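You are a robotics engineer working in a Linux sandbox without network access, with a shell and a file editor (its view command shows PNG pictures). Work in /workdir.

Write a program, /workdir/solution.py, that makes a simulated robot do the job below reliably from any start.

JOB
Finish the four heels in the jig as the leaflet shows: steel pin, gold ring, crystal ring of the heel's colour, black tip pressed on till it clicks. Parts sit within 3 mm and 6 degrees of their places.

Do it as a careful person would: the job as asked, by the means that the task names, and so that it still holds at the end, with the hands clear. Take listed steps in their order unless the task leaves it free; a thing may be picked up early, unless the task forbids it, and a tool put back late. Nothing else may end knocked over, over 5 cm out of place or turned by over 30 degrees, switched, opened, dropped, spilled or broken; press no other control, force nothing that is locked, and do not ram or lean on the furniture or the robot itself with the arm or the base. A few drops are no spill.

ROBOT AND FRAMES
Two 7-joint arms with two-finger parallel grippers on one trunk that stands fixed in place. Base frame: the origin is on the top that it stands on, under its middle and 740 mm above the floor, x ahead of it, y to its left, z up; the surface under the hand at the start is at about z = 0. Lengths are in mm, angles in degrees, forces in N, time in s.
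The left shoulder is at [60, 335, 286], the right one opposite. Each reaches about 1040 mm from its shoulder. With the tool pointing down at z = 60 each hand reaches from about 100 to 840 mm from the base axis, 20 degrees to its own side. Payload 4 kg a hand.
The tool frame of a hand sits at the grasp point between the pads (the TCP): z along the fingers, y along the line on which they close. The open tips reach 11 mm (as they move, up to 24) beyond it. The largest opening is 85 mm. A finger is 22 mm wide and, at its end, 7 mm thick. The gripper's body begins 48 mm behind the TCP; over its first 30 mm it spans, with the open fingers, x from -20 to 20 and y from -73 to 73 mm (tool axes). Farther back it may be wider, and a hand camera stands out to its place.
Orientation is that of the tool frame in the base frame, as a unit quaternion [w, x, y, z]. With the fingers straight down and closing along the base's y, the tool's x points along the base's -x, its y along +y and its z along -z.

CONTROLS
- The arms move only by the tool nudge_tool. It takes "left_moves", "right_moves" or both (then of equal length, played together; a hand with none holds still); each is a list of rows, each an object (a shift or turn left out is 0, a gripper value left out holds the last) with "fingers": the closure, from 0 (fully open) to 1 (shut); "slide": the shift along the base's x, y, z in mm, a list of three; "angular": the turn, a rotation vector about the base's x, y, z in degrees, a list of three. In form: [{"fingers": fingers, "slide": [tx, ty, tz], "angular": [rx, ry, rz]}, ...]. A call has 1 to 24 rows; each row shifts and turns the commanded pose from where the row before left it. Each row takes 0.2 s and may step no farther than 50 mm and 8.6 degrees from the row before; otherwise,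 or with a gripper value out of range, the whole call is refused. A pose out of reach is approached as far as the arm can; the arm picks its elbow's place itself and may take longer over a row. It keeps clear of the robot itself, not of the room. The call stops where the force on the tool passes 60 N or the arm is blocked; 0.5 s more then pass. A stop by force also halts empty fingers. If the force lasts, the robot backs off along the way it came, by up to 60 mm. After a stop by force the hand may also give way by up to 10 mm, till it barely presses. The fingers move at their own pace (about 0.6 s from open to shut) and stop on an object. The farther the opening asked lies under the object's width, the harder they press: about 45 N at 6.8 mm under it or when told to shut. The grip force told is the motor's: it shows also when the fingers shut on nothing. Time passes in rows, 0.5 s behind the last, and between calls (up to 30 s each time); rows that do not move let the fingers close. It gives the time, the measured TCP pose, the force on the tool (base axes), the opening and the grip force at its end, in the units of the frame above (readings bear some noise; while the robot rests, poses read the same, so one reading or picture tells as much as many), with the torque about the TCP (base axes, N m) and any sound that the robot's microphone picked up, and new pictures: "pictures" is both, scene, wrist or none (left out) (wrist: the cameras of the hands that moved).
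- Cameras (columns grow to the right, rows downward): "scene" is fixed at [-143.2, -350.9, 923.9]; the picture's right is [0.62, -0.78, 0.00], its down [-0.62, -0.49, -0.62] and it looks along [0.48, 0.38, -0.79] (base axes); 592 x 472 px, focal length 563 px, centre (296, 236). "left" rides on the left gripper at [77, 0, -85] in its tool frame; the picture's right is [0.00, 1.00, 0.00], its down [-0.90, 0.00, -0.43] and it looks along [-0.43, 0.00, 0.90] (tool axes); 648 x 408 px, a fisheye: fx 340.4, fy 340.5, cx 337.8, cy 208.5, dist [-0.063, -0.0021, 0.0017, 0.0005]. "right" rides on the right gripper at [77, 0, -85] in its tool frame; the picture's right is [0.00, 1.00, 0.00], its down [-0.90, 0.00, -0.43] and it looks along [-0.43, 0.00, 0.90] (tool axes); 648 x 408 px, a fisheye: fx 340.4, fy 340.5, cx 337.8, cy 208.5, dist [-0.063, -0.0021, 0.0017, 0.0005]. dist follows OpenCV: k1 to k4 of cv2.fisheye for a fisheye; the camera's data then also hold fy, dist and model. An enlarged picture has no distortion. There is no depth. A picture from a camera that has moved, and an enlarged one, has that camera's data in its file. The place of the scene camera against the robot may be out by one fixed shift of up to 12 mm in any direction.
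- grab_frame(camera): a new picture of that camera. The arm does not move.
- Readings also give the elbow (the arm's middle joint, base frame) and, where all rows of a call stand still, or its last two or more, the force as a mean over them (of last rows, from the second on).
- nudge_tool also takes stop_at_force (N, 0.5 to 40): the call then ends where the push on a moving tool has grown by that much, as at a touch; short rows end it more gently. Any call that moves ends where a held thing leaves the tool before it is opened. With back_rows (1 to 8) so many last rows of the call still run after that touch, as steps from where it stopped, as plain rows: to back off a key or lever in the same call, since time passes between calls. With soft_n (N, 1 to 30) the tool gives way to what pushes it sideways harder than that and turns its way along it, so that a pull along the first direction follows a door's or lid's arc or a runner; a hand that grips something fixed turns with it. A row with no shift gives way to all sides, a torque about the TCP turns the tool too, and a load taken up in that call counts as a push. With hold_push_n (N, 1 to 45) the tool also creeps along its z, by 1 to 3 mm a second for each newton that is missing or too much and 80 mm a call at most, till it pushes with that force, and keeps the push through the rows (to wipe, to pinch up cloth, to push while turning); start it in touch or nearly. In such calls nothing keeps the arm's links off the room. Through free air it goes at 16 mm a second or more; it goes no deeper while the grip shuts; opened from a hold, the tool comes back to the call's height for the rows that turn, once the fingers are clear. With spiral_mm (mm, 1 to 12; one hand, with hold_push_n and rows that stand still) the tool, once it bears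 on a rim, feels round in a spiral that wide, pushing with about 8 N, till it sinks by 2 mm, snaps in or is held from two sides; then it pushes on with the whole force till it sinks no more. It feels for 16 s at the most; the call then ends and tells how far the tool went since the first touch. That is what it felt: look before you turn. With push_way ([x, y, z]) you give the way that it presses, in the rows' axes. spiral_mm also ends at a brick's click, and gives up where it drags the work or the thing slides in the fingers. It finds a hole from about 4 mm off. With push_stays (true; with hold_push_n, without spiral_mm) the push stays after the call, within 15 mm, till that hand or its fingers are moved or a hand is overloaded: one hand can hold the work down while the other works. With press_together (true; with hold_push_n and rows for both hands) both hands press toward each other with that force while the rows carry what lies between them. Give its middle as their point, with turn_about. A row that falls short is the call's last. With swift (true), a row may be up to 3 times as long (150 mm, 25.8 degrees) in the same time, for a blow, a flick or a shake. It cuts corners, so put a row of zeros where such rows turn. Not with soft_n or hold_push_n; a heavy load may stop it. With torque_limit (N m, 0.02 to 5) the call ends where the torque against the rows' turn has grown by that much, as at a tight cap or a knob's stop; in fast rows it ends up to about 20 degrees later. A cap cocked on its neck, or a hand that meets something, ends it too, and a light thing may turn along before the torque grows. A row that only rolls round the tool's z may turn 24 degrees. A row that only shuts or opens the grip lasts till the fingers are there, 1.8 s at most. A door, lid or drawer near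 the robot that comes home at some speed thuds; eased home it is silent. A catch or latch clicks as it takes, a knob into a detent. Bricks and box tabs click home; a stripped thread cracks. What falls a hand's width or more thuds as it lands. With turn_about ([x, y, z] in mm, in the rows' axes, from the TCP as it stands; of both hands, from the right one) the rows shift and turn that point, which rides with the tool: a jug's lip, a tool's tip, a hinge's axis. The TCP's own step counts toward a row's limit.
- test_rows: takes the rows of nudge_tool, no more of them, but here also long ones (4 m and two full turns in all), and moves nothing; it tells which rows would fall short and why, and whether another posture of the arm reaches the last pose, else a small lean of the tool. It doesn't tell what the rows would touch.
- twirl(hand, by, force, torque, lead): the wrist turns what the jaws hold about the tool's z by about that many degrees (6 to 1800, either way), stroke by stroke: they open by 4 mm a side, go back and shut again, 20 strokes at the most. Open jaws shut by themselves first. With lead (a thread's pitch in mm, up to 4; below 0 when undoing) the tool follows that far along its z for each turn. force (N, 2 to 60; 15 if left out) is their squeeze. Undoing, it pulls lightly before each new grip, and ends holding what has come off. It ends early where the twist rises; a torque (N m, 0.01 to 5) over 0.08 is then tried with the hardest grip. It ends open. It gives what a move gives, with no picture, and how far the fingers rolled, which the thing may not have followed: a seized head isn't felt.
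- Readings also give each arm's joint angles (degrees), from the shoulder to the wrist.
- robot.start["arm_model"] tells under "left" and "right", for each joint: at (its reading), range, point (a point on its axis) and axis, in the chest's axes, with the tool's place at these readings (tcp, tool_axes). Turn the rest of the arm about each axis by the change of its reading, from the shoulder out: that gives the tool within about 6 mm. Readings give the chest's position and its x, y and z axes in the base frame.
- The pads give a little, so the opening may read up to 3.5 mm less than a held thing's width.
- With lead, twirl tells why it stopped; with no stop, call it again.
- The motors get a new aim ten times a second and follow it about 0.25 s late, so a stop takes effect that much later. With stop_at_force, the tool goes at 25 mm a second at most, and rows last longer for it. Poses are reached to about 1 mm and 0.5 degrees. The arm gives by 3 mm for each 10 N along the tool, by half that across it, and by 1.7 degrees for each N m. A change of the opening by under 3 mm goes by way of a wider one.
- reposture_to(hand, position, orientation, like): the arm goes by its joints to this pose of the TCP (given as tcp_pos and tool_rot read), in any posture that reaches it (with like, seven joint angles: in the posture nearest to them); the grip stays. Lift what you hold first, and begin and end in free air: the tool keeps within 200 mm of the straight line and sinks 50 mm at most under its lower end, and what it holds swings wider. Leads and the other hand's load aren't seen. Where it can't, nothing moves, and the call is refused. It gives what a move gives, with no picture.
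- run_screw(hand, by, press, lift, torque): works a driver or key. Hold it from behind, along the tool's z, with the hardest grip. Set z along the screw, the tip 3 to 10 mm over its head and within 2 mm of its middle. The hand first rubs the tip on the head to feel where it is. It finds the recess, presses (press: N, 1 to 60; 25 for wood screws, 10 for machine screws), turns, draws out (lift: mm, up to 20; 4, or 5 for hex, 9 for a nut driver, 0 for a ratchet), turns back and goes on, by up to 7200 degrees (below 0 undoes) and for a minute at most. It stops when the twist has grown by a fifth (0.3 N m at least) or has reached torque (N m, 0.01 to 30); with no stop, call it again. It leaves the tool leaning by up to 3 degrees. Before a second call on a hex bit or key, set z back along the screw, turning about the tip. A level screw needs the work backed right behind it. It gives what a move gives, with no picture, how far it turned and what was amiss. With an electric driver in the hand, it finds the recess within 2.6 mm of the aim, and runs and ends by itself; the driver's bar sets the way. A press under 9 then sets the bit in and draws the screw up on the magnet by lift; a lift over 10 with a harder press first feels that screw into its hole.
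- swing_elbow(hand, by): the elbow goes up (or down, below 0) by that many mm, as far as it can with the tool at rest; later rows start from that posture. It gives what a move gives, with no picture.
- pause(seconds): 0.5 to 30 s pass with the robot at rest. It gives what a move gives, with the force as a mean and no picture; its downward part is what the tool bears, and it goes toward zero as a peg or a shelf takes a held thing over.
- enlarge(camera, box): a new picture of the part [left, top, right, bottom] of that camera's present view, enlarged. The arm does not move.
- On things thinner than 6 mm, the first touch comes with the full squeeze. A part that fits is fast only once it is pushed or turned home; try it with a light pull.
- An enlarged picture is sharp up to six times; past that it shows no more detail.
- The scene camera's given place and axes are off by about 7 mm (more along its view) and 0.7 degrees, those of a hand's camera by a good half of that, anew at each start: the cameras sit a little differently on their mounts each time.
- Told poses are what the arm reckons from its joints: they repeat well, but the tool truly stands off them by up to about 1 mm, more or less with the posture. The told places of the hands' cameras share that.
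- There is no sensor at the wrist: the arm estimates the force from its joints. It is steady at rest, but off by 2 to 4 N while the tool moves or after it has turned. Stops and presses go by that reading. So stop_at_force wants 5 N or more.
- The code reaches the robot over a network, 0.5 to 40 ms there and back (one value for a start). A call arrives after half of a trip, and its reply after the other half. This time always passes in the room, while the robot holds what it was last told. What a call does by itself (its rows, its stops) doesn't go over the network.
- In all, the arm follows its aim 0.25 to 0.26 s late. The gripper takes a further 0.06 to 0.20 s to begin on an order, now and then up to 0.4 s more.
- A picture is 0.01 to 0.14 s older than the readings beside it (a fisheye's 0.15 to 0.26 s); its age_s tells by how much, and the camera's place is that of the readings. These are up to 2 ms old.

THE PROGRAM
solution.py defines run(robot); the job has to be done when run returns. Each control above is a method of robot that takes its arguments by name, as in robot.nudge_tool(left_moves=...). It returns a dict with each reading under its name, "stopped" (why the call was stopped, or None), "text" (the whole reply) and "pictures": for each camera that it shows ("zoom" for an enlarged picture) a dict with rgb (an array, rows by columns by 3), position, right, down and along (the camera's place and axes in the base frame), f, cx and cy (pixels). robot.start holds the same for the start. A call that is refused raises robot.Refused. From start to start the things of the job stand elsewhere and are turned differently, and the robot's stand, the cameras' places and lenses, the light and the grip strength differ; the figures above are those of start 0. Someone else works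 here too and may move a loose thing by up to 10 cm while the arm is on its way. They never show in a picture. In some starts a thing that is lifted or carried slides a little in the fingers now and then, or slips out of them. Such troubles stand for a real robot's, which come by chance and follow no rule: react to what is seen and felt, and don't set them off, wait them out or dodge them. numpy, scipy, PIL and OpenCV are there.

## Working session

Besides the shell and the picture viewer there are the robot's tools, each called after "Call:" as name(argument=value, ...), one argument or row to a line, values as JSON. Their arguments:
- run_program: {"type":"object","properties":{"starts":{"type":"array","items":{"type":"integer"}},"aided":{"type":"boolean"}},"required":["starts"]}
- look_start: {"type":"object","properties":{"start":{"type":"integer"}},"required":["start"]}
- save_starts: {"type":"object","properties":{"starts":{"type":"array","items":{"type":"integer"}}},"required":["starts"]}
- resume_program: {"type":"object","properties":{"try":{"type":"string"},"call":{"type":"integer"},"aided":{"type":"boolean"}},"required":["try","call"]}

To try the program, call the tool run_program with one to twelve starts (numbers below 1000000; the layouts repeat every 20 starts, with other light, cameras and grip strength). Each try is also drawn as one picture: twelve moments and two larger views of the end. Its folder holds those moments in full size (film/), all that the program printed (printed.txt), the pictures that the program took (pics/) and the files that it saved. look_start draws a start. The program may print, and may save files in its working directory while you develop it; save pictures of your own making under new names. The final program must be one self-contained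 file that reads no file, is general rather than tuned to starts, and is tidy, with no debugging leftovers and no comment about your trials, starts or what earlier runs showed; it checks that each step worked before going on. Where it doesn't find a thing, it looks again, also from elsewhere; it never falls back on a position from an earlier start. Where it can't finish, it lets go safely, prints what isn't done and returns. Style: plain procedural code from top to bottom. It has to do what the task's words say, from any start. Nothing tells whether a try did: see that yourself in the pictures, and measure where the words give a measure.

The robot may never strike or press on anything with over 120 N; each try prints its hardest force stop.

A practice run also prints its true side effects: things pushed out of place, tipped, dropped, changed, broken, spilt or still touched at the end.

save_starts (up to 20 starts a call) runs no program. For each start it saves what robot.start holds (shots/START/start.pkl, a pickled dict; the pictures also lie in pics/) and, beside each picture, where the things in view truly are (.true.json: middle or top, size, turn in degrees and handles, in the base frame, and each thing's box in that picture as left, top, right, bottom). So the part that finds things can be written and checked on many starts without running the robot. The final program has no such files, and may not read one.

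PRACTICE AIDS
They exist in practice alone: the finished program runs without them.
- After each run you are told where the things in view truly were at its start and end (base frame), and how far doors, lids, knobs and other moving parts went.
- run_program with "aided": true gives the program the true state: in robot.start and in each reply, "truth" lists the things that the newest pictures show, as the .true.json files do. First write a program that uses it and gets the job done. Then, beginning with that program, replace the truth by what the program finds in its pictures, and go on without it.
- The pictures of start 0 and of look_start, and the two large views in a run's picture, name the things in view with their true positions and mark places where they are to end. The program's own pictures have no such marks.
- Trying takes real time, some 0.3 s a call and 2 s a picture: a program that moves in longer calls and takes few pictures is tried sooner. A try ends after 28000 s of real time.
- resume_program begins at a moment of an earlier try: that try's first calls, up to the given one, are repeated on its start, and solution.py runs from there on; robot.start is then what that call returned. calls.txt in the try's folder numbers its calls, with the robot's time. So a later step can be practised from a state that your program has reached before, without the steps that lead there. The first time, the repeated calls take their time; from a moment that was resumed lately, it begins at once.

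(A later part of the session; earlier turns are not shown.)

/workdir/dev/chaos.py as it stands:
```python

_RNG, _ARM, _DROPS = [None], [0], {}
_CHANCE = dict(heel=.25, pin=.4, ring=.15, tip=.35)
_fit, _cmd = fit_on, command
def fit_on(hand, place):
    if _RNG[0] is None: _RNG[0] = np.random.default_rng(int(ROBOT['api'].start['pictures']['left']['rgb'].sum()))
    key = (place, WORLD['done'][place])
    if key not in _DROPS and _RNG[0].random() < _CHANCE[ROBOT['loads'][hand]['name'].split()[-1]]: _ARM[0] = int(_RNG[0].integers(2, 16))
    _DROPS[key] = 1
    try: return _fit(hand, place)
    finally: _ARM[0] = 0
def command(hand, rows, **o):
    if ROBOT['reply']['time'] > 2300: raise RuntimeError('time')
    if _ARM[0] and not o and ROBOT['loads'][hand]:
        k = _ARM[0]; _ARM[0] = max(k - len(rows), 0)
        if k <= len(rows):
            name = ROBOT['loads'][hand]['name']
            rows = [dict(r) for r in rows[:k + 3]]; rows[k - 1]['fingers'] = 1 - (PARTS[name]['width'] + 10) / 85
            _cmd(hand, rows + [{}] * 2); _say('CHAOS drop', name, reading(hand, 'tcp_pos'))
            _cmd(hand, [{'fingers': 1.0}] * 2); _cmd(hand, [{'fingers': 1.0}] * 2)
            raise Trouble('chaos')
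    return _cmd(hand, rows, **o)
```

```bash
cd /workdir/dev; cat p4_task.py | head -c 29000
```

```text
# ---------------------------------------------------------------- measuring

def best_fit(shape, guesses, views, reach, slack, gates=None, tries=3):
    found = search(shape, guesses, views, reach, gates)[:tries]
    return max((refine(shape, pose, views, slack) for _, pose in found), key=lambda fit: fit[1])


def colour_share(name, pose, views, levels=(0.3, 0.6, 1)):
    """How much of a part's picture has the part's colour."""
    part = PARTS[name]
    radius = 0.7 * min(part["radius"], 9)
    points = apply(pose, np.vstack([circle(radius, part["height"] * level, 16) for level in levels]))
    values = np.concatenate([sample(colours(view)[colour_of(name)].astype(np.float32),
                                    project(view, points))[in_sight(view, points)] for view in views])
    return values.sum() / max(len(values), 1)


def resting(part, at, tilt=0, way=0, spin=0):
    """The pose of a part that stands, leans or lies at a place of the table."""
    lift = part["height"] / 2 * abs(np.cos(np.radians(tilt))) + min(part["radius"], 9) * np.sin(np.radians(tilt))
    middle = frame((at[0], at[1], floor_under(at) + lift), UP * way) @ frame(turn=(0, tilt, 0))
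    return middle @ frame(-UP * part["height"] / 2, UP * spin)


def measure_standing_pin(at, views):
    guess = frame(at - UP * PIN["height"] / 2)
    pose, share = best_fit(PIN_IN_BLOCK, [guess], views, 14, (3, 3, 2, 1.5, 1.5, 0.01))
    if share < 0.6 or abs(pose - guess)[2, 3] > 5:
        raise Trouble("no pin stands at that place of the block")
    return pose


def measure_lying_pin(at, views):
    found = [gleams(view, np.append(at[:2], floor_under(at) + 3), 22, 0.5)[:1] for view in views]
    if not all(found) or np.mean([best[0][0] for best in found]) < 0.33:
        raise Trouble("no steel pin shows where it was expected")
    _, middle, way = found[-1][0]
    return resting(PIN, on_level(views[-1], project(views[-1], middle), floor_under(middle) + 3), 90, way)


def measure_loose(thing, views):
    """The pose of a loose part, which may stand, lean or lie."""
    name, part, at = thing["name"], PARTS[thing["name"]], thing["at"]
    if part is PIN:
        return measure_standing_pin(at, views) if "slot" in thing else measure_lying_pin(at, views)
    gates = [colours(view)[colour_of(name)] for view in views]
    spins = range(0, 360, 15) if part is HEEL else [0]
    standing = [resting(part, at, spin=spin) for spin in spins] + [resting(part, at, 180)] * (part is TIP)
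    leaning = [resting(part, at, tilt, way, spin)
               for tilt in part["tilts"] for way in range(0, 360, part["ways"]) for spin in spins[::3]]
    best = (None, 0)
    for guesses, give, tries in ((standing, 0.5, 3), (leaning, 10, 8)):
        slack = (4, 4, 4, give, give, 20 if part is HEEL else 0.01)
        pose, share = best_fit(part["shape"], guesses, views, part["radius"] + 8, slack, gates, tries)
        if part is HEEL:
            guesses = [pose @ frame(turn=UP * spin) for spin in spins]
            pose, share = best_fit(part["shape"], guesses, views, 3, slack, gates)
        if share > best[1] + 0.04 and colour_share(name, pose, views) > 0.4 and -3 < middle_of(name, pose)[2] < 70:
            best = pose, share
        if best[1] > 0.78:
            break
    pose, share = best
    if share < 0.55:
        raise Trouble(f"no {name} shows where it was expected")
    return upended(name, pose) if part is not HEEL and pose[2, 2] < 0 else pose


def facing(pose, view):
    """How squarely a view sees a part's top (1) or its foot (-1)."""
    return unit(view["camera"][:3, 3] - apply(pose, 6 * UP)) @ pose[:3, 2]


def with_bore_at_foot(name, pose, view):
    """The pose of a tip, upended if the picture shows that its dark bore is at the other end."""
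    pose = pose if facing(pose, view) > 0 else upended(name, pose)
    middle, face = (np.median(sample(view["rgb"].mean(-1), project(view, apply(pose, circle(radius, TIP["height"])))))
                    for radius in (1.7, 6))
    return upended(name, pose) if middle < 0.75 * face else pose


def measure_again(shape, pose, view):
    """How far a part lies off the pose that other views gave."""
    guess = search(shape, [pose], [view], 6)[0][1]
    guess = placed(pose, on_level(view, project(view, guess[:3, 3]), pose[2, 3]))
    found, share = refine(shape, guess, [view], (2, 2, 0.01, 0.01, 0.01, 0.01), (1.5, 1, 0.5), frame(guess[:3, 3]))
    if share < 0.4:
        raise Trouble("the part no longer shows at its place")
    return (found - pose)[:3, 3]


def measure_load(load, view):
    """The pose of the held part in the tool frame; it may have slid down, spun or tipped between the pads."""
    part, tool = PARTS[load["name"]], view["tool"]
    pose = tool @ load["gripped"]
    axes = placed(pointed(tool, -pose[:3, 2]), apply(pose, UP * part["grip"]))
    maps = edge_maps(view, axes[:3, 3], density=4)
    spins = range(-40, 41, 5) if part is HEEL else [0]
    fits = [(0.3, tool @ load["pose"])]
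    for tips, doubt in (([0], 0), ([-24, -18, -12, -8, -4, 4, 8, 12, 18, 24], 0.08)):
        guesses = [axes @ frame(turn=(0, tip, 0)) @ frame(UP * sunk, UP * spin) @ inverse(axes) @ pose
                   for tip in tips for sunk in np.arange(-3, 2.2 * part["span"], 1.5) for spin in spins]
        guesses.sort(key=lambda guess: -slide_outline(part["shape"], guess, view, *maps, 0)[0])
        for guess in [pose] + guesses[:4]:
            slack = (0.5, 0.3, 1.5, 0.5, 3 if doubt else 0.7, 10 if part is HEEL else 0.01)
            found, share = refine(part["shape"], guess, [view], slack, (1, 0.7, 0.5, 0.5), axes)
            fits.append((share - doubt - 0.03 * (guess is not pose), found))
        if max(merit for merit, _ in fits) > 0.75:
            break
    return inverse(tool) @ max(fits, key=lambda fit: fit[0])[1]


def measure_pocket(place, views):
    """The pose that a heel takes in an empty pocket, or None."""
    shape = dict(JIG, edges=JIG["edges"].copy())
    shape["edges"][:, 0] -= (POCKETS[place], BORE_Y, 0)
    guesses = [seat_of(place) @ frame(turn=UP * turn) for turn in (-3, 0, 3)]
    pose, share = best_fit(shape, guesses, views, 10, (4, 4, 4, 1.5, 1.5, 3))
    return pose if share > 0.5 and abs(pose[2, 3] - MAT_TOP - 12) < 12 else None


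def measure_stack(place, count, views):
    """The pose of the heel in a pocket if its stack shows that many parts, or else None."""
    name = part_for(place, min(count, 4) - 1)
    pose, share = best_fit(STACKS[count], [seat_of(place)], views, 10, (3, 3, 2, 0.7, 0.7, 0.5))
    _, top = refine(TOPS[count], pose, views[:1], (0.4, 0.4, 0.3, 0.01, 0.01, 0.01), (1.2, 0.7, 0.5, 0.5))
    covered = colour_share(name, pose @ frame(UP * PARTS[name]["rest"]), views[1:], [1]) < 0.4
    fits = share > 0.45 and top > 0.48 and abs(pose - seat_of(place))[2, 3] < 4
    return pose if fits and covered == (count == 5) else None


def measure_pin_head(seat, views):
    """How far the top of the pin stands off its heel's axis."""
    guess = seat @ frame(UP * PIN["rest"])
    pose, share = refine(PIN_HEAD, guess, views[-1:], (0.7, 0.7, 0.1, 0.01, 0.01, 0.01), (0.9, 0.6, 0.4))
    return (pose - guess)[:3, 3] * (share > 0.5)


# ---------------------------------------------------------------- looking round

def survey(shift=0):
    """Look over the whole table, and note the furniture, the jig, the block and the loose parts."""
    views = []
    for hand, lanes in (("right", range(-360, 0, 120)), ("left", range(840, -1, -120))):
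        park(OTHER[hand])
        set_fingers(hand, OPEN)
        own = []
        for y in lanes:
            own.append(look_from_above(hand, 270 if (y // 120 + shift) % 2 else 420, y + 25 * (shift % 3)))
            if ROBOT["calibrated"][hand] < 0.94 - 0.02 * len(own) - 0.05 * shift:
                calibrate(hand)
        ROBOT["greys"][hand] = grey_of(own)
        views += [dict(view, camera=view["tool"] @ ROBOT["mounts"][hand], grey=ROBOT["greys"][hand]) for view in own]
    if "mat" not in WORLD:
        spot_furniture(views)
    if "mat" not in WORLD:
        raise Trouble("the mat does not show")
    note_jig(views)
    block = spot_block(views)
    if block is not None:
        WORLD["block"] = block
    spot_parts(views)


def note_jig(views):
    jig = spot_jig(views)
    if jig is None:
        raise Trouble("the jig does not show")
    WORLD["jig"] = jig
    WORLD["seats"] = [frame((x, BORE_Y, 0)) for x in POCKETS]
    if "labels" not in WORLD:
        maps, points = top_maps(views, jig[2, 3], ("pink", "purple"))
        local = apply(inverse(jig), points)[..., :2]
        spots = [(abs(local - (x, LABEL_Y)) < (20, 6)).all(-1) for x in POCKETS]
        WORLD["labels"] = [max(maps, key=lambda colour: maps[colour][spot].sum()) for spot in spots]


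def look_at_place(hand, place, pose):
    """Measure a pocket and count the parts in it, with the hand turned as in pose; returns the views."""
    done = WORLD["done"][place]
    for attempt in range(4):
        top = apply(seat_of(place), UP * stack_height(place))
        point, radius = (top - 14 * UP, 32) if done else (apply(seat_of(place), (0, -10, 4)), 50)
        views = [look_past_fingers(hand, pose, point, radius, (33, 40, 28, 45)[attempt]),
                 look_past_fingers(hand, pose, point, radius * 0.8, 5, top[2] + 15)]
        for count in [done + 1] * (0 < done < 5) + [done] + [done - 1] * (done > 1 and attempt > 0):
            seat = measure_stack(place, count, views) if count else measure_pocket(place, views)
            if seat is not None:
                WORLD["seats"][place], WORLD["done"][place] = inverse(WORLD["jig"]) @ seat, count
                if count != done:
                    raise Trouble(f"pocket {place + 1} holds {count} parts, not {done}")
                return views
        x, y = WORLD["jig"][:2, 3]
        note_jig([look_from_above(hand, np.clip(x + side, 250, 450), y + side) for side in (-50, 50)])
    if done == 1:
        WORLD["done"][place] = 0
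    raise Trouble(f"pocket {place + 1} does not show as it should")


# ---------------------------------------------------------------- picking up

LEANS = np.array([*range(-150, -29, 15), -20, -10, 0, 10, 20, *range(30, 151, 15), 180])
PAD_SHIFTS = np.array([-7, 0, 7])
GRIPS = np.array([[[tool_at((0, 0, 0), turn, lean) @ frame((shift, 0, 0)) for shift in PAD_SHIFTS]
                   for lean in LEANS] for turn in range(0, 360, 15)])
PAD_TIP = 24
FLOOR_GAP = 0.8
PLAY, LEAST_PLAY = 18, 8


def goal_of(name, place):
    return seat_of(place) @ frame(UP * PARTS[name]["rest"])


def grips_on(part, pose, play):
    """Tool poses that grip a part where it lies, with the pads just off the floor, and their flaws."""
    grips = pose @ frame(UP * part["grip"]) @ GRIPS @ frame(UP * (part["depth"] - PAD_TIP))
    inner, outer = part["width"] / 2, (part["width"] + play) / 2 + 5
    corners = carried(grips, [(x, y, PAD_TIP) for x in (-11, 0, 11) for y in (-outer, -inner, inner, outer)])
    closing = grips[..., :3, 1]
    lift = np.maximum((floor_under(corners) + FLOOR_GAP - corners[..., 2]).max(-1), 0)
    grips[..., :3, 3] += lift[..., None] * unit(UP - closing * closing[..., 2:])
    line = apply(pose, np.outer(part["grip"] + np.linspace(-1, 1, 17) * part["span"], UP))
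    local = carried(inverse(grips), line)
    covered = np.mean((abs(local[..., 0]) < 10) & (local[..., 2] < PAD_TIP - 1), axis=-1)
    leaning = np.interp(LEANS, (-60, -30, 0, 20, 30, 60, 90), (3, 1.8, 1, 0, 0.2, 1.5, 2.5))
    flaws = 3 * (1 - covered) + 4 * abs(closing[..., 2]) + leaning[:, None] + 0.03 * abs(PAD_SHIFTS)
    if part is HEEL:
        flaws += 3 * ((GRIPS[..., 1, 0] < -0.45) & (LEANS[:, None] > 0))
    return grips, np.where(covered < 0.3, np.inf, flaws)


def plan_grip(name, pose, place, any_turn):
    """The best hand, opening and grip for a part, and whether that grip leads straight to its place."""
    part, plans = PARTS[name], []
    soft, tilt = litter(middle_of(name, pose)), angle(pose[:3, 2], UP)
    if part is not HEEL and 5 < tilt < 175:
        pose = frame(pose[:3, 3], UP * np.degrees(np.arctan2(pose[1, 2], pose[0, 2]))) @ frame(turn=(0, tilt, 0))
    ways = [pose] if tilt < 60 or part is HEEL or part is TIP else [pose, upended(name, pose)]
    rights_it = abs(LEANS) <= (150 if tilt > 120 or part is PIN else 60 if tilt > 25 else 45)
    aside = np.where(rights_it, 12, 22)[:, None]
    ends = goal_of(name, place) @ frame(UP * part["grip"]) @ GRIPS @ frame(UP * (part["depth"] - PAD_TIP))
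    for hand in SHOULDERS:
        placing = effort(hand, ends, hand_balls(part["width"] + PLAY), fixtures(hand, place), soft)
        placing += 2 * strain(hand, frame(UP * 60) @ ends) ** 4
        placing = placing.min(axis=0) + np.zeros(placing.shape) if any_turn else placing
        for way, play in product(ways, (PLAY, LEAST_PLAY)):
            grips, cost = grips_on(part, way, play)
            cost += effort(hand, grips, hand_balls(part["width"] + play), fixtures(hand), soft) + 2 * (play < PLAY)
            cost += 2 * strain(hand, frame(UP * 110) @ grips) ** 4 + np.minimum(placing, aside)
            cost += detour(tool_pose(hand), grips) + parked(hand)
            best = np.unravel_index(cost.argmin(), cost.shape)
            plans.append({"cost": cost[best], "hand": hand, "pose": way, "grip": grips[best],
                          "opening": part["width"] + play, "direct": (placing < aside)[best]})
    plan = min(plans, key=lambda plan: plan["cost"])
    if not np.isfinite(plan["cost"]):
        raise Trouble(f"no hand can grip the {name}")
    return plan


def promise(thing):
    """How likely a loose part is there; places that were tried in vain count less."""
    misses = sum(name == thing["name"] and length(at - thing["at"]) < 15 for name, at in WORLD["tried"])
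    return thing["likely"] * 0.4 ** misses


def ready(plan):
    """Park the other hand and open this one for the grip."""
    park(OTHER[plan["hand"]])
    if abs(reading(plan["hand"], "grip_width") - plan["opening"]) > 2:
        set_fingers(plan["hand"], plan["opening"])
    return plan["hand"], plan["grip"]


def hover_over(hand, grip, at, radius):
    """Bring the open fingers over a loose part; returns a close-up of it."""
    travel(hand, shifted(grip, UP * 45))
    return close_up(hand, at, radius)


def inspect(thing, place):
    """Look closely at what may be a loose part; returns its pose."""
    name, part, at = thing["name"], PARTS[thing["name"]], thing["at"]
    foot = at[2] - part["height"] / 2 if "slot" in thing else floor_under(at)
    hand, grip = ready(plan_grip(name, frame((at[0], at[1], foot + 8)), place, True))
    radius = 20 + part["height"] / 2
    views = [look_past_fingers(hand, grip, at, radius, 33)]
    if part is PIN and "slot" not in thing:
        views.append(look_past_fingers(hand, grip, at, radius + 10, 0, 80))
    else:
        views.append(hover_over(hand, grip, at, radius))
    pose = measure_loose(thing, views)
    if part is TIP:
        if max(abs(facing(pose, view)) for view in views) < 0.45:
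            views.append(look_past_fingers(hand, grip, at, radius, 50, axis=pose[:3, 2]))
        pose = with_bore_at_foot(name, pose, max(views, key=lambda view: abs(facing(pose, view))))
    return pose


def find_part(name, place):
    """Inspect what may be a part of that name, the likeliest first; returns the part and a plan to grip it."""
    things = sorted((thing for thing in loose_parts() if thing["name"] == name), key=promise, reverse=True)
    for thing in things[:6]:
        sure = promise(thing) > 0.7
        WORLD["tried"].append((name, thing["at"]))
        try:
            return thing, plan_grip(name, inspect(thing, place), place, PARTS[name] is not HEEL)
        except Trouble:
            if sure:
                raise
    raise Trouble(f"no {name} is in sight and in reach")


def pick_up(name, place):
    """Find a part, measure it and lift it; returns the hand and whether this grip leads to the place."""
    thing, plan = find_part(name, place)
    part, pose = PARTS[name], plan["pose"]
    hand, grip = ready(plan)
    lying_pin = part is PIN and "slot" not in thing
    if not lying_pin and (parked(hand) or length(turn_between(tool_pose(hand), grip)) > 20):
        view = hover_over(hand, grip, middle_of(name, pose), 20 + part["height"] / 2)
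        shift = measure_again(PIN_IN_BLOCK if part is PIN else part["shape"], pose, view)
        pose, grip = shifted(pose, shift), shifted(grip, shift)
    WORLD["loose"] = [other for other in WORLD["loose"] if other is not thing]
    travel(hand, shifted(grip, UP * 35))
    if feel(hand, (shifted(grip, UP * 5) - tool_pose(hand))[:3, 3], 4):
        raise Trouble(f"a finger met something beside the {name}")
    settle(hand, shifted(grip, UP * 5))
    if feel(hand, -UP * ((tool_pose(hand) - grip)[2, 3] + 6 * lying_pin)) and not lying_pin:
        slide(hand, UP * 1.5)
    set_fingers(hand, 0)
    if not -min(4.5, part["width"] / 2) < reading(hand, "grip_width") - part["width"] < 2.5:
        set_fingers(hand, plan["opening"])
        raise Trouble(f"the fingers missed the {name}")
    if lying_pin:
        pose = shifted(pose, UP * ((tool_pose(hand) - grip)[2, 3] + FLOOR_GAP))
    held = inverse(tool_pose(hand)) @ pose @ frame(UP * part["grip"])
    held = placed(pointed(held, unit(held[:3, 2] * (1, 0, 1))), held[:3, 3] * (1, 0, 1)) @ frame(-UP * part["grip"])
    ROBOT["loads"][hand] = {"name": name, "gripped": held, "pose": held, "slot": thing.get("slot")}
    slide(hand, UP * 30, 7)
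    if "slot" not in thing:
        WORLD["tried"].pop()
    return hand, plan["direct"]


# ---------------------------------------------------------------- putting down

def let_go(hand, lift):
    load, ROBOT["loads"][hand] = ROBOT["loads"][hand], None
    WORLD["slots"] = [slot for slot in WORLD["slots"] if slot != load["slot"]]
    set_fingers(hand, PARTS[load["name"]]["width"] + PLAY)
    slide(hand, lift)


def set_aside(hand):
    """Put the held part on a free spot of the mat: standing if the grip allows it, or else lying."""
    load, (mat, half) = ROBOT["loads"][hand], WORLD["mat"]
    lean = np.degrees(np.arctan2(load["pose"][0, 2], -load["pose"][2, 2]))
    if abs(lean) > 68 or PARTS[load["name"]] is PIN:
        lean -= np.copysign(180 if abs(lean) > 160 else PARTS[load["name"]]["tilts"][-1], lean)
    spots = np.array([frame((x, y, 60)) for x in range(250, 520, 20) for y in range(-200, 700, 20)])
    spots = spots[(abs(apply(inverse(mat), spots[:, :3, 3])[:, :2]) < half - 70).all(-1)]
    taken = [thing["at"] for thing in loose_parts() if thing["likely"] > 0.45]
    taken += [apply(WORLD["jig"], (x, y, 0)) for x in range(-140, 141, 35) for y in (-35, 35)]
    taken += [apply(WORLD["block"], (x, 0, 0)) for x in range(-70, 71, 35) if "block" in WORLD]
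    room = length(spots[:, None, :2, 3] - np.array(taken)[:, :2]).min(-1)
    cost = np.maximum(90 - room, 0) / 10 + length(spots[:, :2, 3] - (350, 60)) / 100
    best = np.argsort(cost)[:25]
    to_tool = frame(-middle_of(load["name"], load["pose"]))
    poses = [raised(hand, tool_at(spot[:3, 3] - 60 * UP, turn, lean) @ to_tool, MAT_TOP + 8)
             for spot in spots[best] for turn in range(0, 360, 20)]
    travel(hand, easiest(hand, poses, np.repeat(cost[best], 18)))
    feel(hand, -UP * 30)
    at = middle_of(load["name"], tool_pose(hand) @ load["pose"])
    slide(hand, UP * 1)
    let_go(hand, UP * 50)
    WORLD["loose"].append({"name": load["name"], "at": at, "likely": 1.1})


def placing_pose(hand, goal, place):
    """The tool pose that brings the held part to goal; a round part may take any turn about its axis."""
    load = ROBOT["loads"][hand]
    if PARTS[load["name"]] is HEEL:
        return goal @ inverse(load["pose"])
    goal = placed(pointed(tool_pose(hand) @ load["pose"], goal[:3, 2]), goal[:3, 3])
    poses = np.array([goal @ frame(turn=UP * turn) @ inverse(load["pose"]) for turn in range(0, 360, 10)])
    return easiest(hand, poses, 2 * strain(hand, frame(UP * 60) @ poses) ** 4, place)


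def push_home(hand, end, axis):
    """Move along -axis to a little past end, going on after a touch while it gives; returns the way left."""
    left = (tool_pose(hand) - end)[:3, 3] @ axis
    for _ in range(4):
        touched = feel(hand, (shifted(end, -3 * axis) - tool_pose(hand))[:3, 3])
        before, left = left, (tool_pose(hand) - end)[:3, 3] @ axis
        if not touched or left < 1 or before - left < 1.2 or ROBOT["clicked"]:
            break
    return left


def fit_on(hand, place):
    """Take the held part to its place, set it in, let go and see that it sits."""
    load = ROBOT["loads"][hand]
    name, part = load["name"], PARTS[load["name"]]
    entered = max(4, 0.4 * part["travel"])
    for _ in range(3):
        end = placing_pose(hand, goal_of(name, place), place)
        views = look_at_place(hand, place, end)
        middle = middle_of(name, tool_pose(hand) @ load["pose"])
        load["pose"] = measure_load(load, close_up(hand, middle, max(part["radius"], part["height"] / 4) + 14))
        goal = goal_of(name, place)
        if WORLD["done"][place] > 1:
            goal = shifted(goal, 0.7 * measure_pin_head(seat_of(place), views))
        if part is not HEEL:
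            goal = placed(pointed(tool_pose(hand) @ load["pose"], goal[:3, 2]), goal[:3, 3])
        end, axis = goal @ inverse(load["pose"]), goal[:3, 2]
        above = shifted(end, axis * (part["travel"] + 4))
        travel(hand, shifted(above, axis * 14))
        feel(hand, (above - tool_pose(hand))[:3, 3], 4)
        settle(hand, above, axis)
        ROBOT["clicked"] = False
        left = push_home(hand, end, axis)
        if left > entered and not ROBOT["clicked"]:
            command(hand, [{}] * 2, hold_push_n=8, spiral_mm=4, push_way=(-axis).tolist())
            left = (tool_pose(hand) - end)[:3, 3] @ axis
        if part is TIP and left < entered and not ROBOT["clicked"]:
            feel(hand, -axis * 14, 2, 20)
            left = (tool_pose(hand) - end)[:3, 3] @ axis
        if (ROBOT["clicked"] or left < 1) if part is TIP else left < entered:
            break
        slide(hand, axis * max(part["travel"] + 4 - left, 3))
    else:
        raise Trouble(f"the {name} does not go into its place")
    WORLD["done"][place] += 1
    let_go(hand, axis * 36)
    look_at_place(hand, place, end)


# ---------------------------------------------------------------- the job

def free_hands():
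    """Lift the working hand clear, and put down what it holds."""
    for hand in SHOULDERS:
        if not parked(hand):
            pose = tool_pose(hand)
            slide(hand, (raised(hand, pose, SAFE_HEIGHT) - pose)[:3, 3], 20)
            if ROBOT["loads"][hand]:
                set_aside(hand)


def run(robot):
    ROBOT.update(api=robot, reply=robot.start, clicked=False, loads=dict.fromkeys(SHOULDERS),
                 mounts=dict.fromkeys(SHOULDERS, NOMINAL_MOUNT), calibrated=dict.fromkeys(SHOULDERS, 0.5),
                 greys=dict.fromkeys(SHOULDERS, np.ones(3)))
    WORLD.update(loose=[], tried=[], slots=[-60, -20, 20, 60], done=[0] * 4)
    for hand in SHOULDERS:
        unwind(hand)
    troubles, fresh = np.zeros((4, 6), int), False
    while troubles.sum() < 24:
        open_places = [place for place, count in enumerate(WORLD["done"]) if count < 5 and troubles[place, count] < 6]
        if not open_places:
            break
        place = min(open_places, key=lambda place: (WORLD["done"][place], troubles[place, WORLD["done"][place]]))
        step = WORLD["done"][place]
        try:
            if not fresh:
                free_hands()
                survey(troubles.sum())
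                fresh = True
            hand, direct = pick_up(part_for(place, step), place)
            if direct:
                fit_on(hand, place)
            else:
                troubles[place, step] += 1
                set_aside(hand)
        except (Trouble, robot.Refused) as trouble:
            print(f"Heel {place + 1}, step {step + 1}: {trouble}.")
            troubles[place, step] += 1
            fresh = False
    for hand in sorted(SHOULDERS, key=parked):
        try:
            free_hands()
            park(hand)
        except (Trouble, robot.Refused) as trouble:
            print(f"On clearing the hands: {trouble}.")
    for place, count in enumerate(WORLD["done"]):
        if count < 5:
            print(f"Not done: heel {place + 1} lacks", ", ".join(step.format("").strip() for step in STEPS[count:]))
```

```bash
cd /workdir/dev; python3 build.py devwrap.py chaos.py; cat rp.py; cat res.py; cat t1.py; cat ed.py
```

```text
from util import *
import sol as S, glob, time, sys
from sol import *
def recs(run,*fns):
    d=glob.glob(f'/workdir/runs/{run}')[0];P=sorted([f for f in glob.glob(d+'/pics/*.png') if '/000_' not in f],key=lambda f:int(f.split('/')[-1].split('_')[0]))
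    R=[r for r in pickle.load(open(d+'/rec.pkl','rb')) if r['fn'] in fns]
    for r in R: r['P']=P;r['run']=d.split('/')[-1]
    return R
def allrecs(pat,*fns): return [r for d in sorted(glob.glob(f'/workdir/runs/{pat}/rec.pkl')) for r in recs(d.split('/')[-2],*fns)]
def fill(r):
    def f(x):
        if isinstance(x,dict) and 'camera' in x: return dict(x,rgb=cv2.imread(r['P'][x['pic']])[:,:,::-1].astype(np.float32))
        if isinstance(x,(list,tuple)): return type(x)(f(v) for v in x)
        return x
    import copy;WORLD.clear();WORLD.update(copy.deepcopy(r['world']));return f(r['args'])
def ps(p): return None if p is None else '%s t%.1f y%.1f'%(p[:3,3].round(1),angle(p[:3,2],UP),np.degrees(np.arctan2(p[1,0],p[0,0])))
def ov(shape,pose,v,crop=True):
    im=np.clip((v['rgb']/255)**.7*280,0,255).astype(np.uint8).copy()
    if pose is None: return im
    P,px,n,_=outline(shape,pose,v)
    if not len(px): return im
    sc=np.median(pixels_per_mm(v,P));o,c=find_edges(v,px,n,max(2.5,.5*sc))
    for p,g in zip(px,(c>.5)&(abs(o)/sc<shape['fine'])): cv2.circle(im,(int(p[0]*16),int(p[1]*16)),20,(0,255,0) if g else (255,40,0),-1,cv2.LINE_AA,4)
    if crop:
        c=(px.max(0)+px.min(0))/2;r=np.ptp(px,axis=0).max()*.55+20
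        im=cv2.getRectSubPix(im,(int(2*r),int(2*r)),tuple(map(float,c)))
    return im
"""res.py run call testfile : build a solution that restores the state at that call and runs test() from testfile"""
import sys,pickle,base64,subprocess,numpy as np
run,call,tf=sys.argv[1],int(sys.argv[2]),sys.argv[3]
subprocess.run(['python3','/workdir/dev/build.py','devwrap.py'])
R=[r for r in pickle.load(open(f'/workdir/runs/{run}/rec.pkl','rb')) if r.get('call',1e9)<=call]
st=dict(world=R[-1]['world'],mounts={},greys={},load=None)
def walk(x):
    if isinstance(x,dict) and 'camera' in x: st['mounts'][x['hand']]=np.linalg.inv(x['tool'])@x['camera'];st['greys'][x['hand']]=x['grey'];st['hand']=x['hand']
    elif isinstance(x,(list,tuple)):
        for v in x: walk(v)
for r in R:
    walk(r['args'])
    if r['fn']=='measure_load': st['load']=dict(r['args'][0],pose=r['out'])
    if r['fn']=='plan_grip': st['load']=None
def plain(x):
    if isinstance(x,np.ndarray): return 'np.array(%r)'%(x.tolist(),)
    if isinstance(x,dict): return '{'+','.join('%r:%s'%(k,plain(v)) for k,v in x.items())+'}'
    if isinstance(x,(list,tuple)): return '['+','.join(plain(v) for v in x)+']'
    return repr(x.item() if isinstance(x,np.generic) else x)
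open('/workdir/solution.py','a').write('''
_ST=%s
def _run(robot):
    ROBOT.update(api=robot, reply=robot.start, clicked=False, loads=dict.fromkeys(SHOULDERS), mounts=_ST['mounts'], calibrated=dict.fromkeys(SHOULDERS, 1), greys=_ST['greys'])
    robot.start=dict(robot.start,pictures={h:robot.grab_frame(camera=h)['pictures'][h] for h in SHOULDERS})
    ROBOT['reply']=robot.pause(seconds=.5)
    WORLD.update(_ST['world']); ROBOT['loads'][_ST['hand']]=_ST['load']
    test(_ST['hand'])
'''%plain(st)+open(tf).read())
def test(hand):
    load=ROBOT['loads'][hand];place=0;rng=np.random.default_rng(1)
    slide(hand,UP*15)
    for k in range(14):
        end=goal_of(load['name'],place)@inverse(load['pose'])
        look_at_place(hand,place,end);before=load['pose']
        load['pose']=measure_load(load,close_up(hand,middle_of(load['name'],tool_pose(hand)@load['pose']),38))
        goal=goal_of(load['name'],place);axis=goal[:3,2]
        if k%2==0: err=frame(1.8*heading(k/2*360/7),UP*rng.choice([-2,0,2]))
        end=goal@err@inverse(load['pose']);t0=ROBOT['reply']['time']
        travel(hand,shifted(end,axis*20))
        if k%2==0:
            settle(hand,shifted(end,axis*12),axis)
            l0=push_home(hand,end,axis)
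            command(hand,[{}]*2,hold_push_n=8,spiral_mm=4,push_way=(-axis).tolist())
            msg=str(ROBOT['reply']['stopped'])[:60]+ROBOT['reply']['text'].split('\n')[-1][:110]
        else:
            at=lambda y,z,t:goal@err@frame((0,y-22,z),(t,0,0))@frame((0,22,0))@inverse(load['pose'])
            follow(hand,between(tool_pose(hand),at(3,12,8)))
            a=follow(hand,between(tool_pose(hand),at(3,6,8),2)+between(at(3,6,8),at(-1.5,4,8),2)+[at(-1.5,4,t) for t in (6,4,2,0)]+[at(0,3,0)],0,stop_at_force=12)
            l0=(tool_pose(hand)-end)[:3,3]@axis;msg=str(a)
            push_home(hand,end,axis)
        print(k,err[:2,3],'seat',goal[:2,3],'moved',turn_between(before,load['pose']),'l0 %.1f left %.1f'%(l0,(tool_pose(hand)-end)[:3,3]@axis),'%.0fs'%(ROBOT['reply']['time']-t0),msg)
        slide(hand,axis*20)
def sub(fn,a,b,n=1):
    s=open('/workdir/dev/'+fn).read()
    if s.count(a)!=n: return print("!!! SUB FAILED",fn,s.count(a),a[:70])
    open('/workdir/dev/'+fn,'w').write(s.replace(a,b))
def func(fn,name,new):
    import re
    s=open('/workdir/dev/'+fn).read()
    m=re.search(r'^def %s\(.*?(?=\n\n\n|\n*\Z)'%name,s,re.S|re.M)
    if not m: return print("!!! FUNC FAILED",name)
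    e=m.end()
    if not new.strip(): e+=3
    open('/workdir/dev/'+fn,'w').write(s[:m.start()]+new.strip('\n')+s[e:])
```

Call:
run_program(
  starts=[2,9,18,19,0,6,8,11,12,13,15,17],
  aided=true,
)

```text
start 2: the program crashed; ended at 9 s after 2 calls; force stops 0; side effects: none; picture: runs/012_start2/film.png
truly, at the start (base frame, mm): heel jig middle [445.0, 270.0, 19.0], turned -90.0 degrees; pink heel middle [237.0, 520.0, 42.0], turned 141.0 degrees; steel heel pin middle [480.0, 55.0, 39.0], turned -90.0 degrees; gold ring middle [549.0, -92.0, 13.0], turned -37.0 degrees; pink crystal ring middle [71.0, 90.0, 4.0], turned 24.0 degrees; pink heel middle [268.0, 384.0, 42.0], turned -151.0 degrees; steel heel pin middle [480.0, 15.0, 39.0], turned -90.0 degrees; gold ring middle [536.0, -4.0, 13.0], turned -56.0 degrees; pink crystal ring middle [115.0, -16.0, 4.0], turned 7.0 degrees; purple heel middle [312.0, 555.0, 42.0], turned 69.0 degrees; steel heel pin middle [480.0, -25.0, 39.0], turned -90.0 degrees; gold ring middle [291.0, 229.0, 13.0], turned 129.0 degrees; purple crystal ring middle [341.0, 203.0, 13.0], turned 89.0 degrees; purple heel middle [551.0, 334.0, 42.0], turned -1.0 degrees; steel heel pin middle [480.0, -65.0, 39.0], turned -90.0 degrees; gold ring middle [423.0, -127.0, 13.0], turned 125.0 degrees
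truly, at the end (base frame, mm): heel jig middle [445.0, 270.0, 19.0], turned -90.0 degrees; pink heel middle [237.0, 520.0, 42.0], turned 141.0 degrees; steel heel pin middle [480.0, 55.0, 39.0], turned -90.0 degrees; gold ring middle [549.0, -92.0, 13.0], turned -37.0 degrees; pink crystal ring middle [71.0, 90.0, 4.0], turned 24.0 degrees; pink heel middle [268.0, 384.0, 42.0], turned -151.0 degrees; steel heel pin middle [480.0, 15.0, 39.0], turned -90.0 degrees; gold ring middle [536.0, -4.0, 13.0], turned -56.0 degrees; pink crystal ring middle [115.0, -16.0, 4.0], turned 7.0 degrees; purple heel middle [312.0, 555.0, 42.0], turned 69.0 degrees; steel heel pin middle [480.0, -25.0, 39.0], turned -90.0 degrees; gold ring middle [291.0, 229.0, 13.0], turned 129.0 degrees; purple crystal ring middle [341.0, 203.0, 13.0], turned 89.0 degrees; purple heel middle [551.0, 334.0, 42.0], turned -1.0 degrees; steel heel pin middle [480.0, -65.0, 39.0], turned -90.0 degrees; gold ring middle [423.0, -127.0, 13.0], turned 125.0 degrees
0, *wrist],
        ^^^^^^^^^^^^^^^^^^^^^^^^^^^^^^^^^^^^^^^^^^^^^^^^^^^^^^^^^^^^^^^^^^^^^^^^^^
        orientation=np.roll(Rotation.from_matrix(pose[:3, :3]).as_quat(), 1).tolist())
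        ^^^^^^^^^^^^^^^^^^^^^^^^^^^^^^^^^^^^^^^^^^^^^^^^^^^^^^^^^^^^^^^^^^^^^^^^^^^^^^
  File "solution.py", line 1636, in call
    if n in ('swing_elbow', 'reposture_to'): _say('  *', n, k['hand'], reading(k['hand'], 'joint angles').astype(int), np.array(out[k['hand'] + '_joint angles']).astype(int), '%.1fs' % (out['time'] - ROBOT['reply']['time']))
                                             ~~~~^^^^^^^^^^^^^^^^^^^^^^^^^^^^^^^^^^^^^^^^^^^^^^^^^^^^^^^^^^^^^^^^^^^^^^^^^^^^^^^^^^^^^^^^^^^^^^^^^^^^^^^^^^^^^^^^^^^^^^^^^^^^^^^^^^^^^^^^^^^^^^^^^^^^^^^^^^^^^^^^^^^^^^^^^^^^^^^
  File "solution.py", line 1614, in _say
    with open('log.txt', 'a') as f: print('%6.1f c%d' % (ROBOT['reply']['time'], _N[0]), *a, file=f)
                                    ~~~~~^^^^^^^^^^^^^^^^^^^^^^^^^^^^^^^^^^^^^^^^^^^^^^^^^^^^^^^^^^^
TypeError: print() got an unexpected keyword argument 'file'

During handling of the above exception, another exception occurred:

Traceback (most recent call last):
  File "solution.py", line 1684, in run
    except Exception: print(_tb.format_exc()[-200:]); _say(_tb.format_exc())
                                                      ~~~~^^^^^^^^^^^^^^^^^^
  File "solution.py", line 1614, in _say
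    with open('log.txt', 'a') as f: print('%6.1f c%d' % (ROBOT['reply']['time'], _N[0]), *a, file=f)
                                    ~~~~~^^^^^^^^^^^^^^^^^^^^^^^^^^^^^^^^^^^^^^^^^^^^^^^^^^^^^^^^^^^
TypeError: print() got an unexpected keyword argument 'file'

During handling of the above exception, another exception occurred:

Traceback (most recent call last):
  File "solution.py", line 1686, in run
    _say('END', WORLD['done'], 'cpu %.0f' % _tm.process_time()); _pk.dump(_LOG, open('rec.pkl', 'wb'))
    ~~~~^^^^^^^^^^^^^^^^^^^^^^^^^^^^^^^^^^^^^^^^^^^^^^^^^^^^^^^
  File "solution.py", line 1614, in _say
    with open('log.txt', 'a') as f: print('%6.1f c%d' % (ROBOT['reply']['time'], _N[0]), *a, file=f)
                                    ~~~~~^^^^^^^^^^^^^^^^^^^^^^^^^^^^^^^^^^^^^^^^^^^^^^^^^^^^^^^^^^^
TypeError: print() got an unexpected keyword argument 'file'

start 9: the program crashed; ended at 9 s after 2 calls; force stops 0; side effects: none; picture: runs/012_start9/film.png
truly, at the start (base frame, mm): heel jig middle [444.0, 243.0, 19.0], turned 91.0 degrees; pink heel middle [526.0, 298.0, 42.0], turned -101.0 degrees; steel heel pin middle [480.0, 55.0, 39.0], turned -90.0 degrees; gold ring middle [261.0, 299.0, 13.0], turned -119.0 degrees; pink crystal ring middle [239.0, -164.0, 13.0], turned -141.0 degrees; pink heel middle [349.0, 550.0, 42.0], turned 11.0 degrees; steel heel pin middle [480.0, 15.0, 39.0], turned -90.0 degrees; gold ring middle [373.0, -151.0, 13.0], turned -2.0 degrees; pink crystal ring middle [368.0, 220.0, 13.0], turned -128.0 degrees; purple heel middle [518.0, 613.0, 42.0], turned 6.0 degrees; steel heel pin middle [480.0, -25.0, 39.0], turned -90.0 degrees; gold ring middle [232.0, 93.0, 13.0], turned -37.0 degrees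; purple crystal ring middle [326.0, 170.0, 13.0], turned 98.0 degrees; purple heel middle [181.0, 411.0, 36.0], turned -47.0 degrees; steel heel pin middle [480.0, -65.0, 39.0], turned -90.0 degrees; gold ring middle [219.0, -95.0, 13.0], turned 45.0 degrees
truly, at the end (base frame, mm): heel jig middle [444.0, 243.0, 19.0], turned 91.0 degrees; pink heel middle [526.0, 298.0, 42.0], turned -101.0 degrees; steel heel pin middle [480.0, 55.0, 39.0], turned -90.0 degrees; gold ring middle [261.0, 299.0, 13.0], turned -119.0 degrees; pink crystal ring middle [239.0, -164.0, 13.0], turned -141.0 degrees; pink heel middle [349.0, 550.0, 42.0], turned 11.0 degrees; steel heel pin middle [480.0, 15.0, 39.0], turned -90.0 degrees; gold ring middle [373.0, -151.0, 13.0], turned -2.0 degrees; pink crystal ring middle [368.0, 220.0, 13.0], turned -128.0 degrees; purple heel middle [518.0, 613.0, 42.0], turned 6.0 degrees; steel heel pin middle [480.0, -25.0, 39.0], turned -90.0 degrees; gold ring middle [232.0, 93.0, 13.0], turned -37.0 degrees; purple crystal ring middle [326.0, 170.0, 13.0], turned 98.0 degrees; purple heel middle [181.0, 411.0, 36.0], turned -47.0 degrees; steel heel pin middle [480.0, -65.0, 39.0], turned -90.0 degrees; gold ring middle [219.0, -95.0, 13.0], turned 45.0 degrees
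0, *wrist],
        ^^^^^^^^^^^^^^^^^^^^^^^^^^^^^^^^^^^^^^^^^^^^^^^^^^^^^^^^^^^^^^^^^^^^^^^^^^
        orientation=np.roll(Rotation.from_matrix(pose[:3, :3]).as_quat(), 1).tolist())
        ^^^^^^^^^^^^^^^^^^^^^^^^^^^^^^^^^^^^^^^^^^^^^^^^^^^^^^^^^^^^^^^^^^^^^^^^^^^^^^
  File "solution.py", line 1636, in call
    if n in ('swing_elbow', 'reposture_to'): _say('  *', n, k['hand'], reading(k['hand'], 'joint angles').astype(int), np.array(out[k['hand'] + '_joint angles']).astype(int), '%.1fs' % (out['time'] - ROBOT['reply']['time']))
                                             ~~~~^^^^^^^^^^^^^^^^^^^^^^^^^^^^^^^^^^^^^^^^^^^^^^^^^^^^^^^^^^^^^^^^^^^^^^^^^^^^^^^^^^^^^^^^^^^^^^^^^^^^^^^^^^^^^^^^^^^^^^^^^^^^^^^^^^^^^^^^^^^^^^^^^^^^^^^^^^^^^^^^^^^^^^^^^^^^^^^
  File "solution.py", line 1614, in _say
    with open('log.txt', 'a') as f: print('%6.1f c%d' % (ROBOT['reply']['time'], _N[0]), *a, file=f)
                                    ~~~~~^^^^^^^^^^^^^^^^^^^^^^^^^^^^^^^^^^^^^^^^^^^^^^^^^^^^^^^^^^^
TypeError: print() got an unexpected keyword argument 'file'

During handling of the above exception, another exception occurred:

Traceback (most recent call last):
  File "solution.py", line 1684, in run
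    except Exception: print(_tb.format_exc()[-200:]); _say(_tb.format_exc())
                                                      ~~~~^^^^^^^^^^^^^^^^^^
  File "solution.py", line 1614, in _say
    with open('log.txt', 'a') as f: print('%6.1f c%d' % (ROBOT['reply']['time'], _N[0]), *a, file=f)
                                    ~~~~~^^^^^^^^^^^^^^^^^^^^^^^^^^^^^^^^^^^^^^^^^^^^^^^^^^^^^^^^^^^
TypeError: print() got an unexpected keyword argument 'file'

During handling of the above exception, another exception occurred:

Traceback (most recent call last):
  File "solution.py", line 1686, in run
    _say('END', WORLD['done'], 'cpu %.0f' % _tm.process_time()); _pk.dump(_LOG, open('rec.pkl', 'wb'))
    ~~~~^^^^^^^^^^^^^^^^^^^^^^^^^^^^^^^^^^^^^^^^^^^^^^^^^^^^^^^
  File "solution.py", line 1614, in _say
    with open('log.txt', 'a') as f: print('%6.1f c%d' % (ROBOT['reply']['time'], _N[0]), *a, file=f)
                                    ~~~~~^^^^^^^^^^^^^^^^^^^^^^^^^^^^^^^^^^^^^^^^^^^^^^^^^^^^^^^^^^^
TypeError: print() got an unexpected keyword argument 'file'

start 18: the program crashed; ended at 9 s after 2 calls; force stops 0; side effects: none; picture: runs/012_start18/film.png
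truly, at the start (base frame, mm): heel jig middle [187.0, 207.0, 18.0], turned -174.0 degrees; pink heel middle [469.0, 549.0, 42.0], turned -105.0 degrees; steel heel pin middle [480.0, -45.0, 39.0], turned -90.0 degrees; gold ring middle [556.0, 228.0, 13.0], turned 131.0 degrees; pink crystal ring middle [402.0, 161.0, 13.0], turned 162.0 degrees; pink heel middle [393.0, 471.0, 42.0], turned 129.0 degrees; steel heel pin middle [480.0, -85.0, 39.0], turned -90.0 degrees; gold ring middle [431.0, -176.0, 13.0], turned 67.0 degrees; pink crystal ring middle [295.0, 5.0, 13.0], turned -168.0 degrees; purple heel middle [518.0, 483.0, 42.0], turned -39.0 degrees; steel heel pin middle [480.0, -125.0, 39.0], turned -90.0 degrees; gold ring middle [352.0, -267.0, 13.0], turned 144.0 degrees; purple crystal ring middle [123.0, -93.0, 4.0], turned 56.0 degrees; purple heel middle [188.0, 337.0, 37.0], turned -101.0 degrees; steel heel pin middle [480.0, -165.0, 39.0], turned -90.0 degrees; gold ring middle [550.0, 58.0, 13.0], turned -130.0 degrees
truly, at the end (base frame, mm): heel jig middle [187.0, 207.0, 18.0], turned -174.0 degrees; pink heel middle [469.0, 549.0, 42.0], turned -105.0 degrees; steel heel pin middle [480.0, -45.0, 39.0], turned -90.0 degrees; gold ring middle [556.0, 228.0, 13.0], turned 131.0 degrees; pink crystal ring middle [402.0, 161.0, 13.0], turned 162.0 degrees; pink heel middle [393.0, 471.0, 42.0], turned 129.0 degrees; steel heel pin middle [480.0, -85.0, 39.0], turned -90.0 degrees; gold ring middle [431.0, -176.0, 13.0], turned 67.0 degrees; pink crystal ring middle [295.0, 5.0, 13.0], turned -168.0 degrees; purple heel middle [518.0, 483.0, 42.0], turned -39.0 degrees; steel heel pin middle [480.0, -125.0, 39.0], turned -90.0 degrees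; gold ring middle [352.0, -267.0, 13.0], turned 144.0 degrees; purple crystal ring middle [123.0, -93.0, 4.0], turned 56.0 degrees; purple heel middle [188.0, 337.0, 37.0], turned -101.0 degrees; steel heel pin middle [480.0, -165.0, 39.0], turned -90.0 degrees; gold ring middle [550.0, 58.0, 13.0], turned -130.0 degrees
0, *wrist],
        ^^^^^^^^^^^^^^^^^^^^^^^^^^^^^^^^^^^^^^^^^^^^^^^^^^^^^^^^^^^^^^^^^^^^^^^^^^
        orientation=np.roll(Rotation.from_matrix(pose[:3, :3]).as_quat(), 1).tolist())
        ^^^^^^^^^^^^^^^^^^^^^^^^^^^^^^^^^^^^^^^^^^^^^^^^^^^^^^^^^^^^^^^^^^^^^^^^^^^^^^
  File "solution.py", line 1636, in call
    if n in ('swing_elbow', 'reposture_to'): _say('  *', n, k['hand'], reading(k['hand'], 'joint angles').astype(int), np.array(out[k['hand'] + '_joint angles']).astype(int), '%.1fs' % (out['time'] - ROBOT['reply']['time']))
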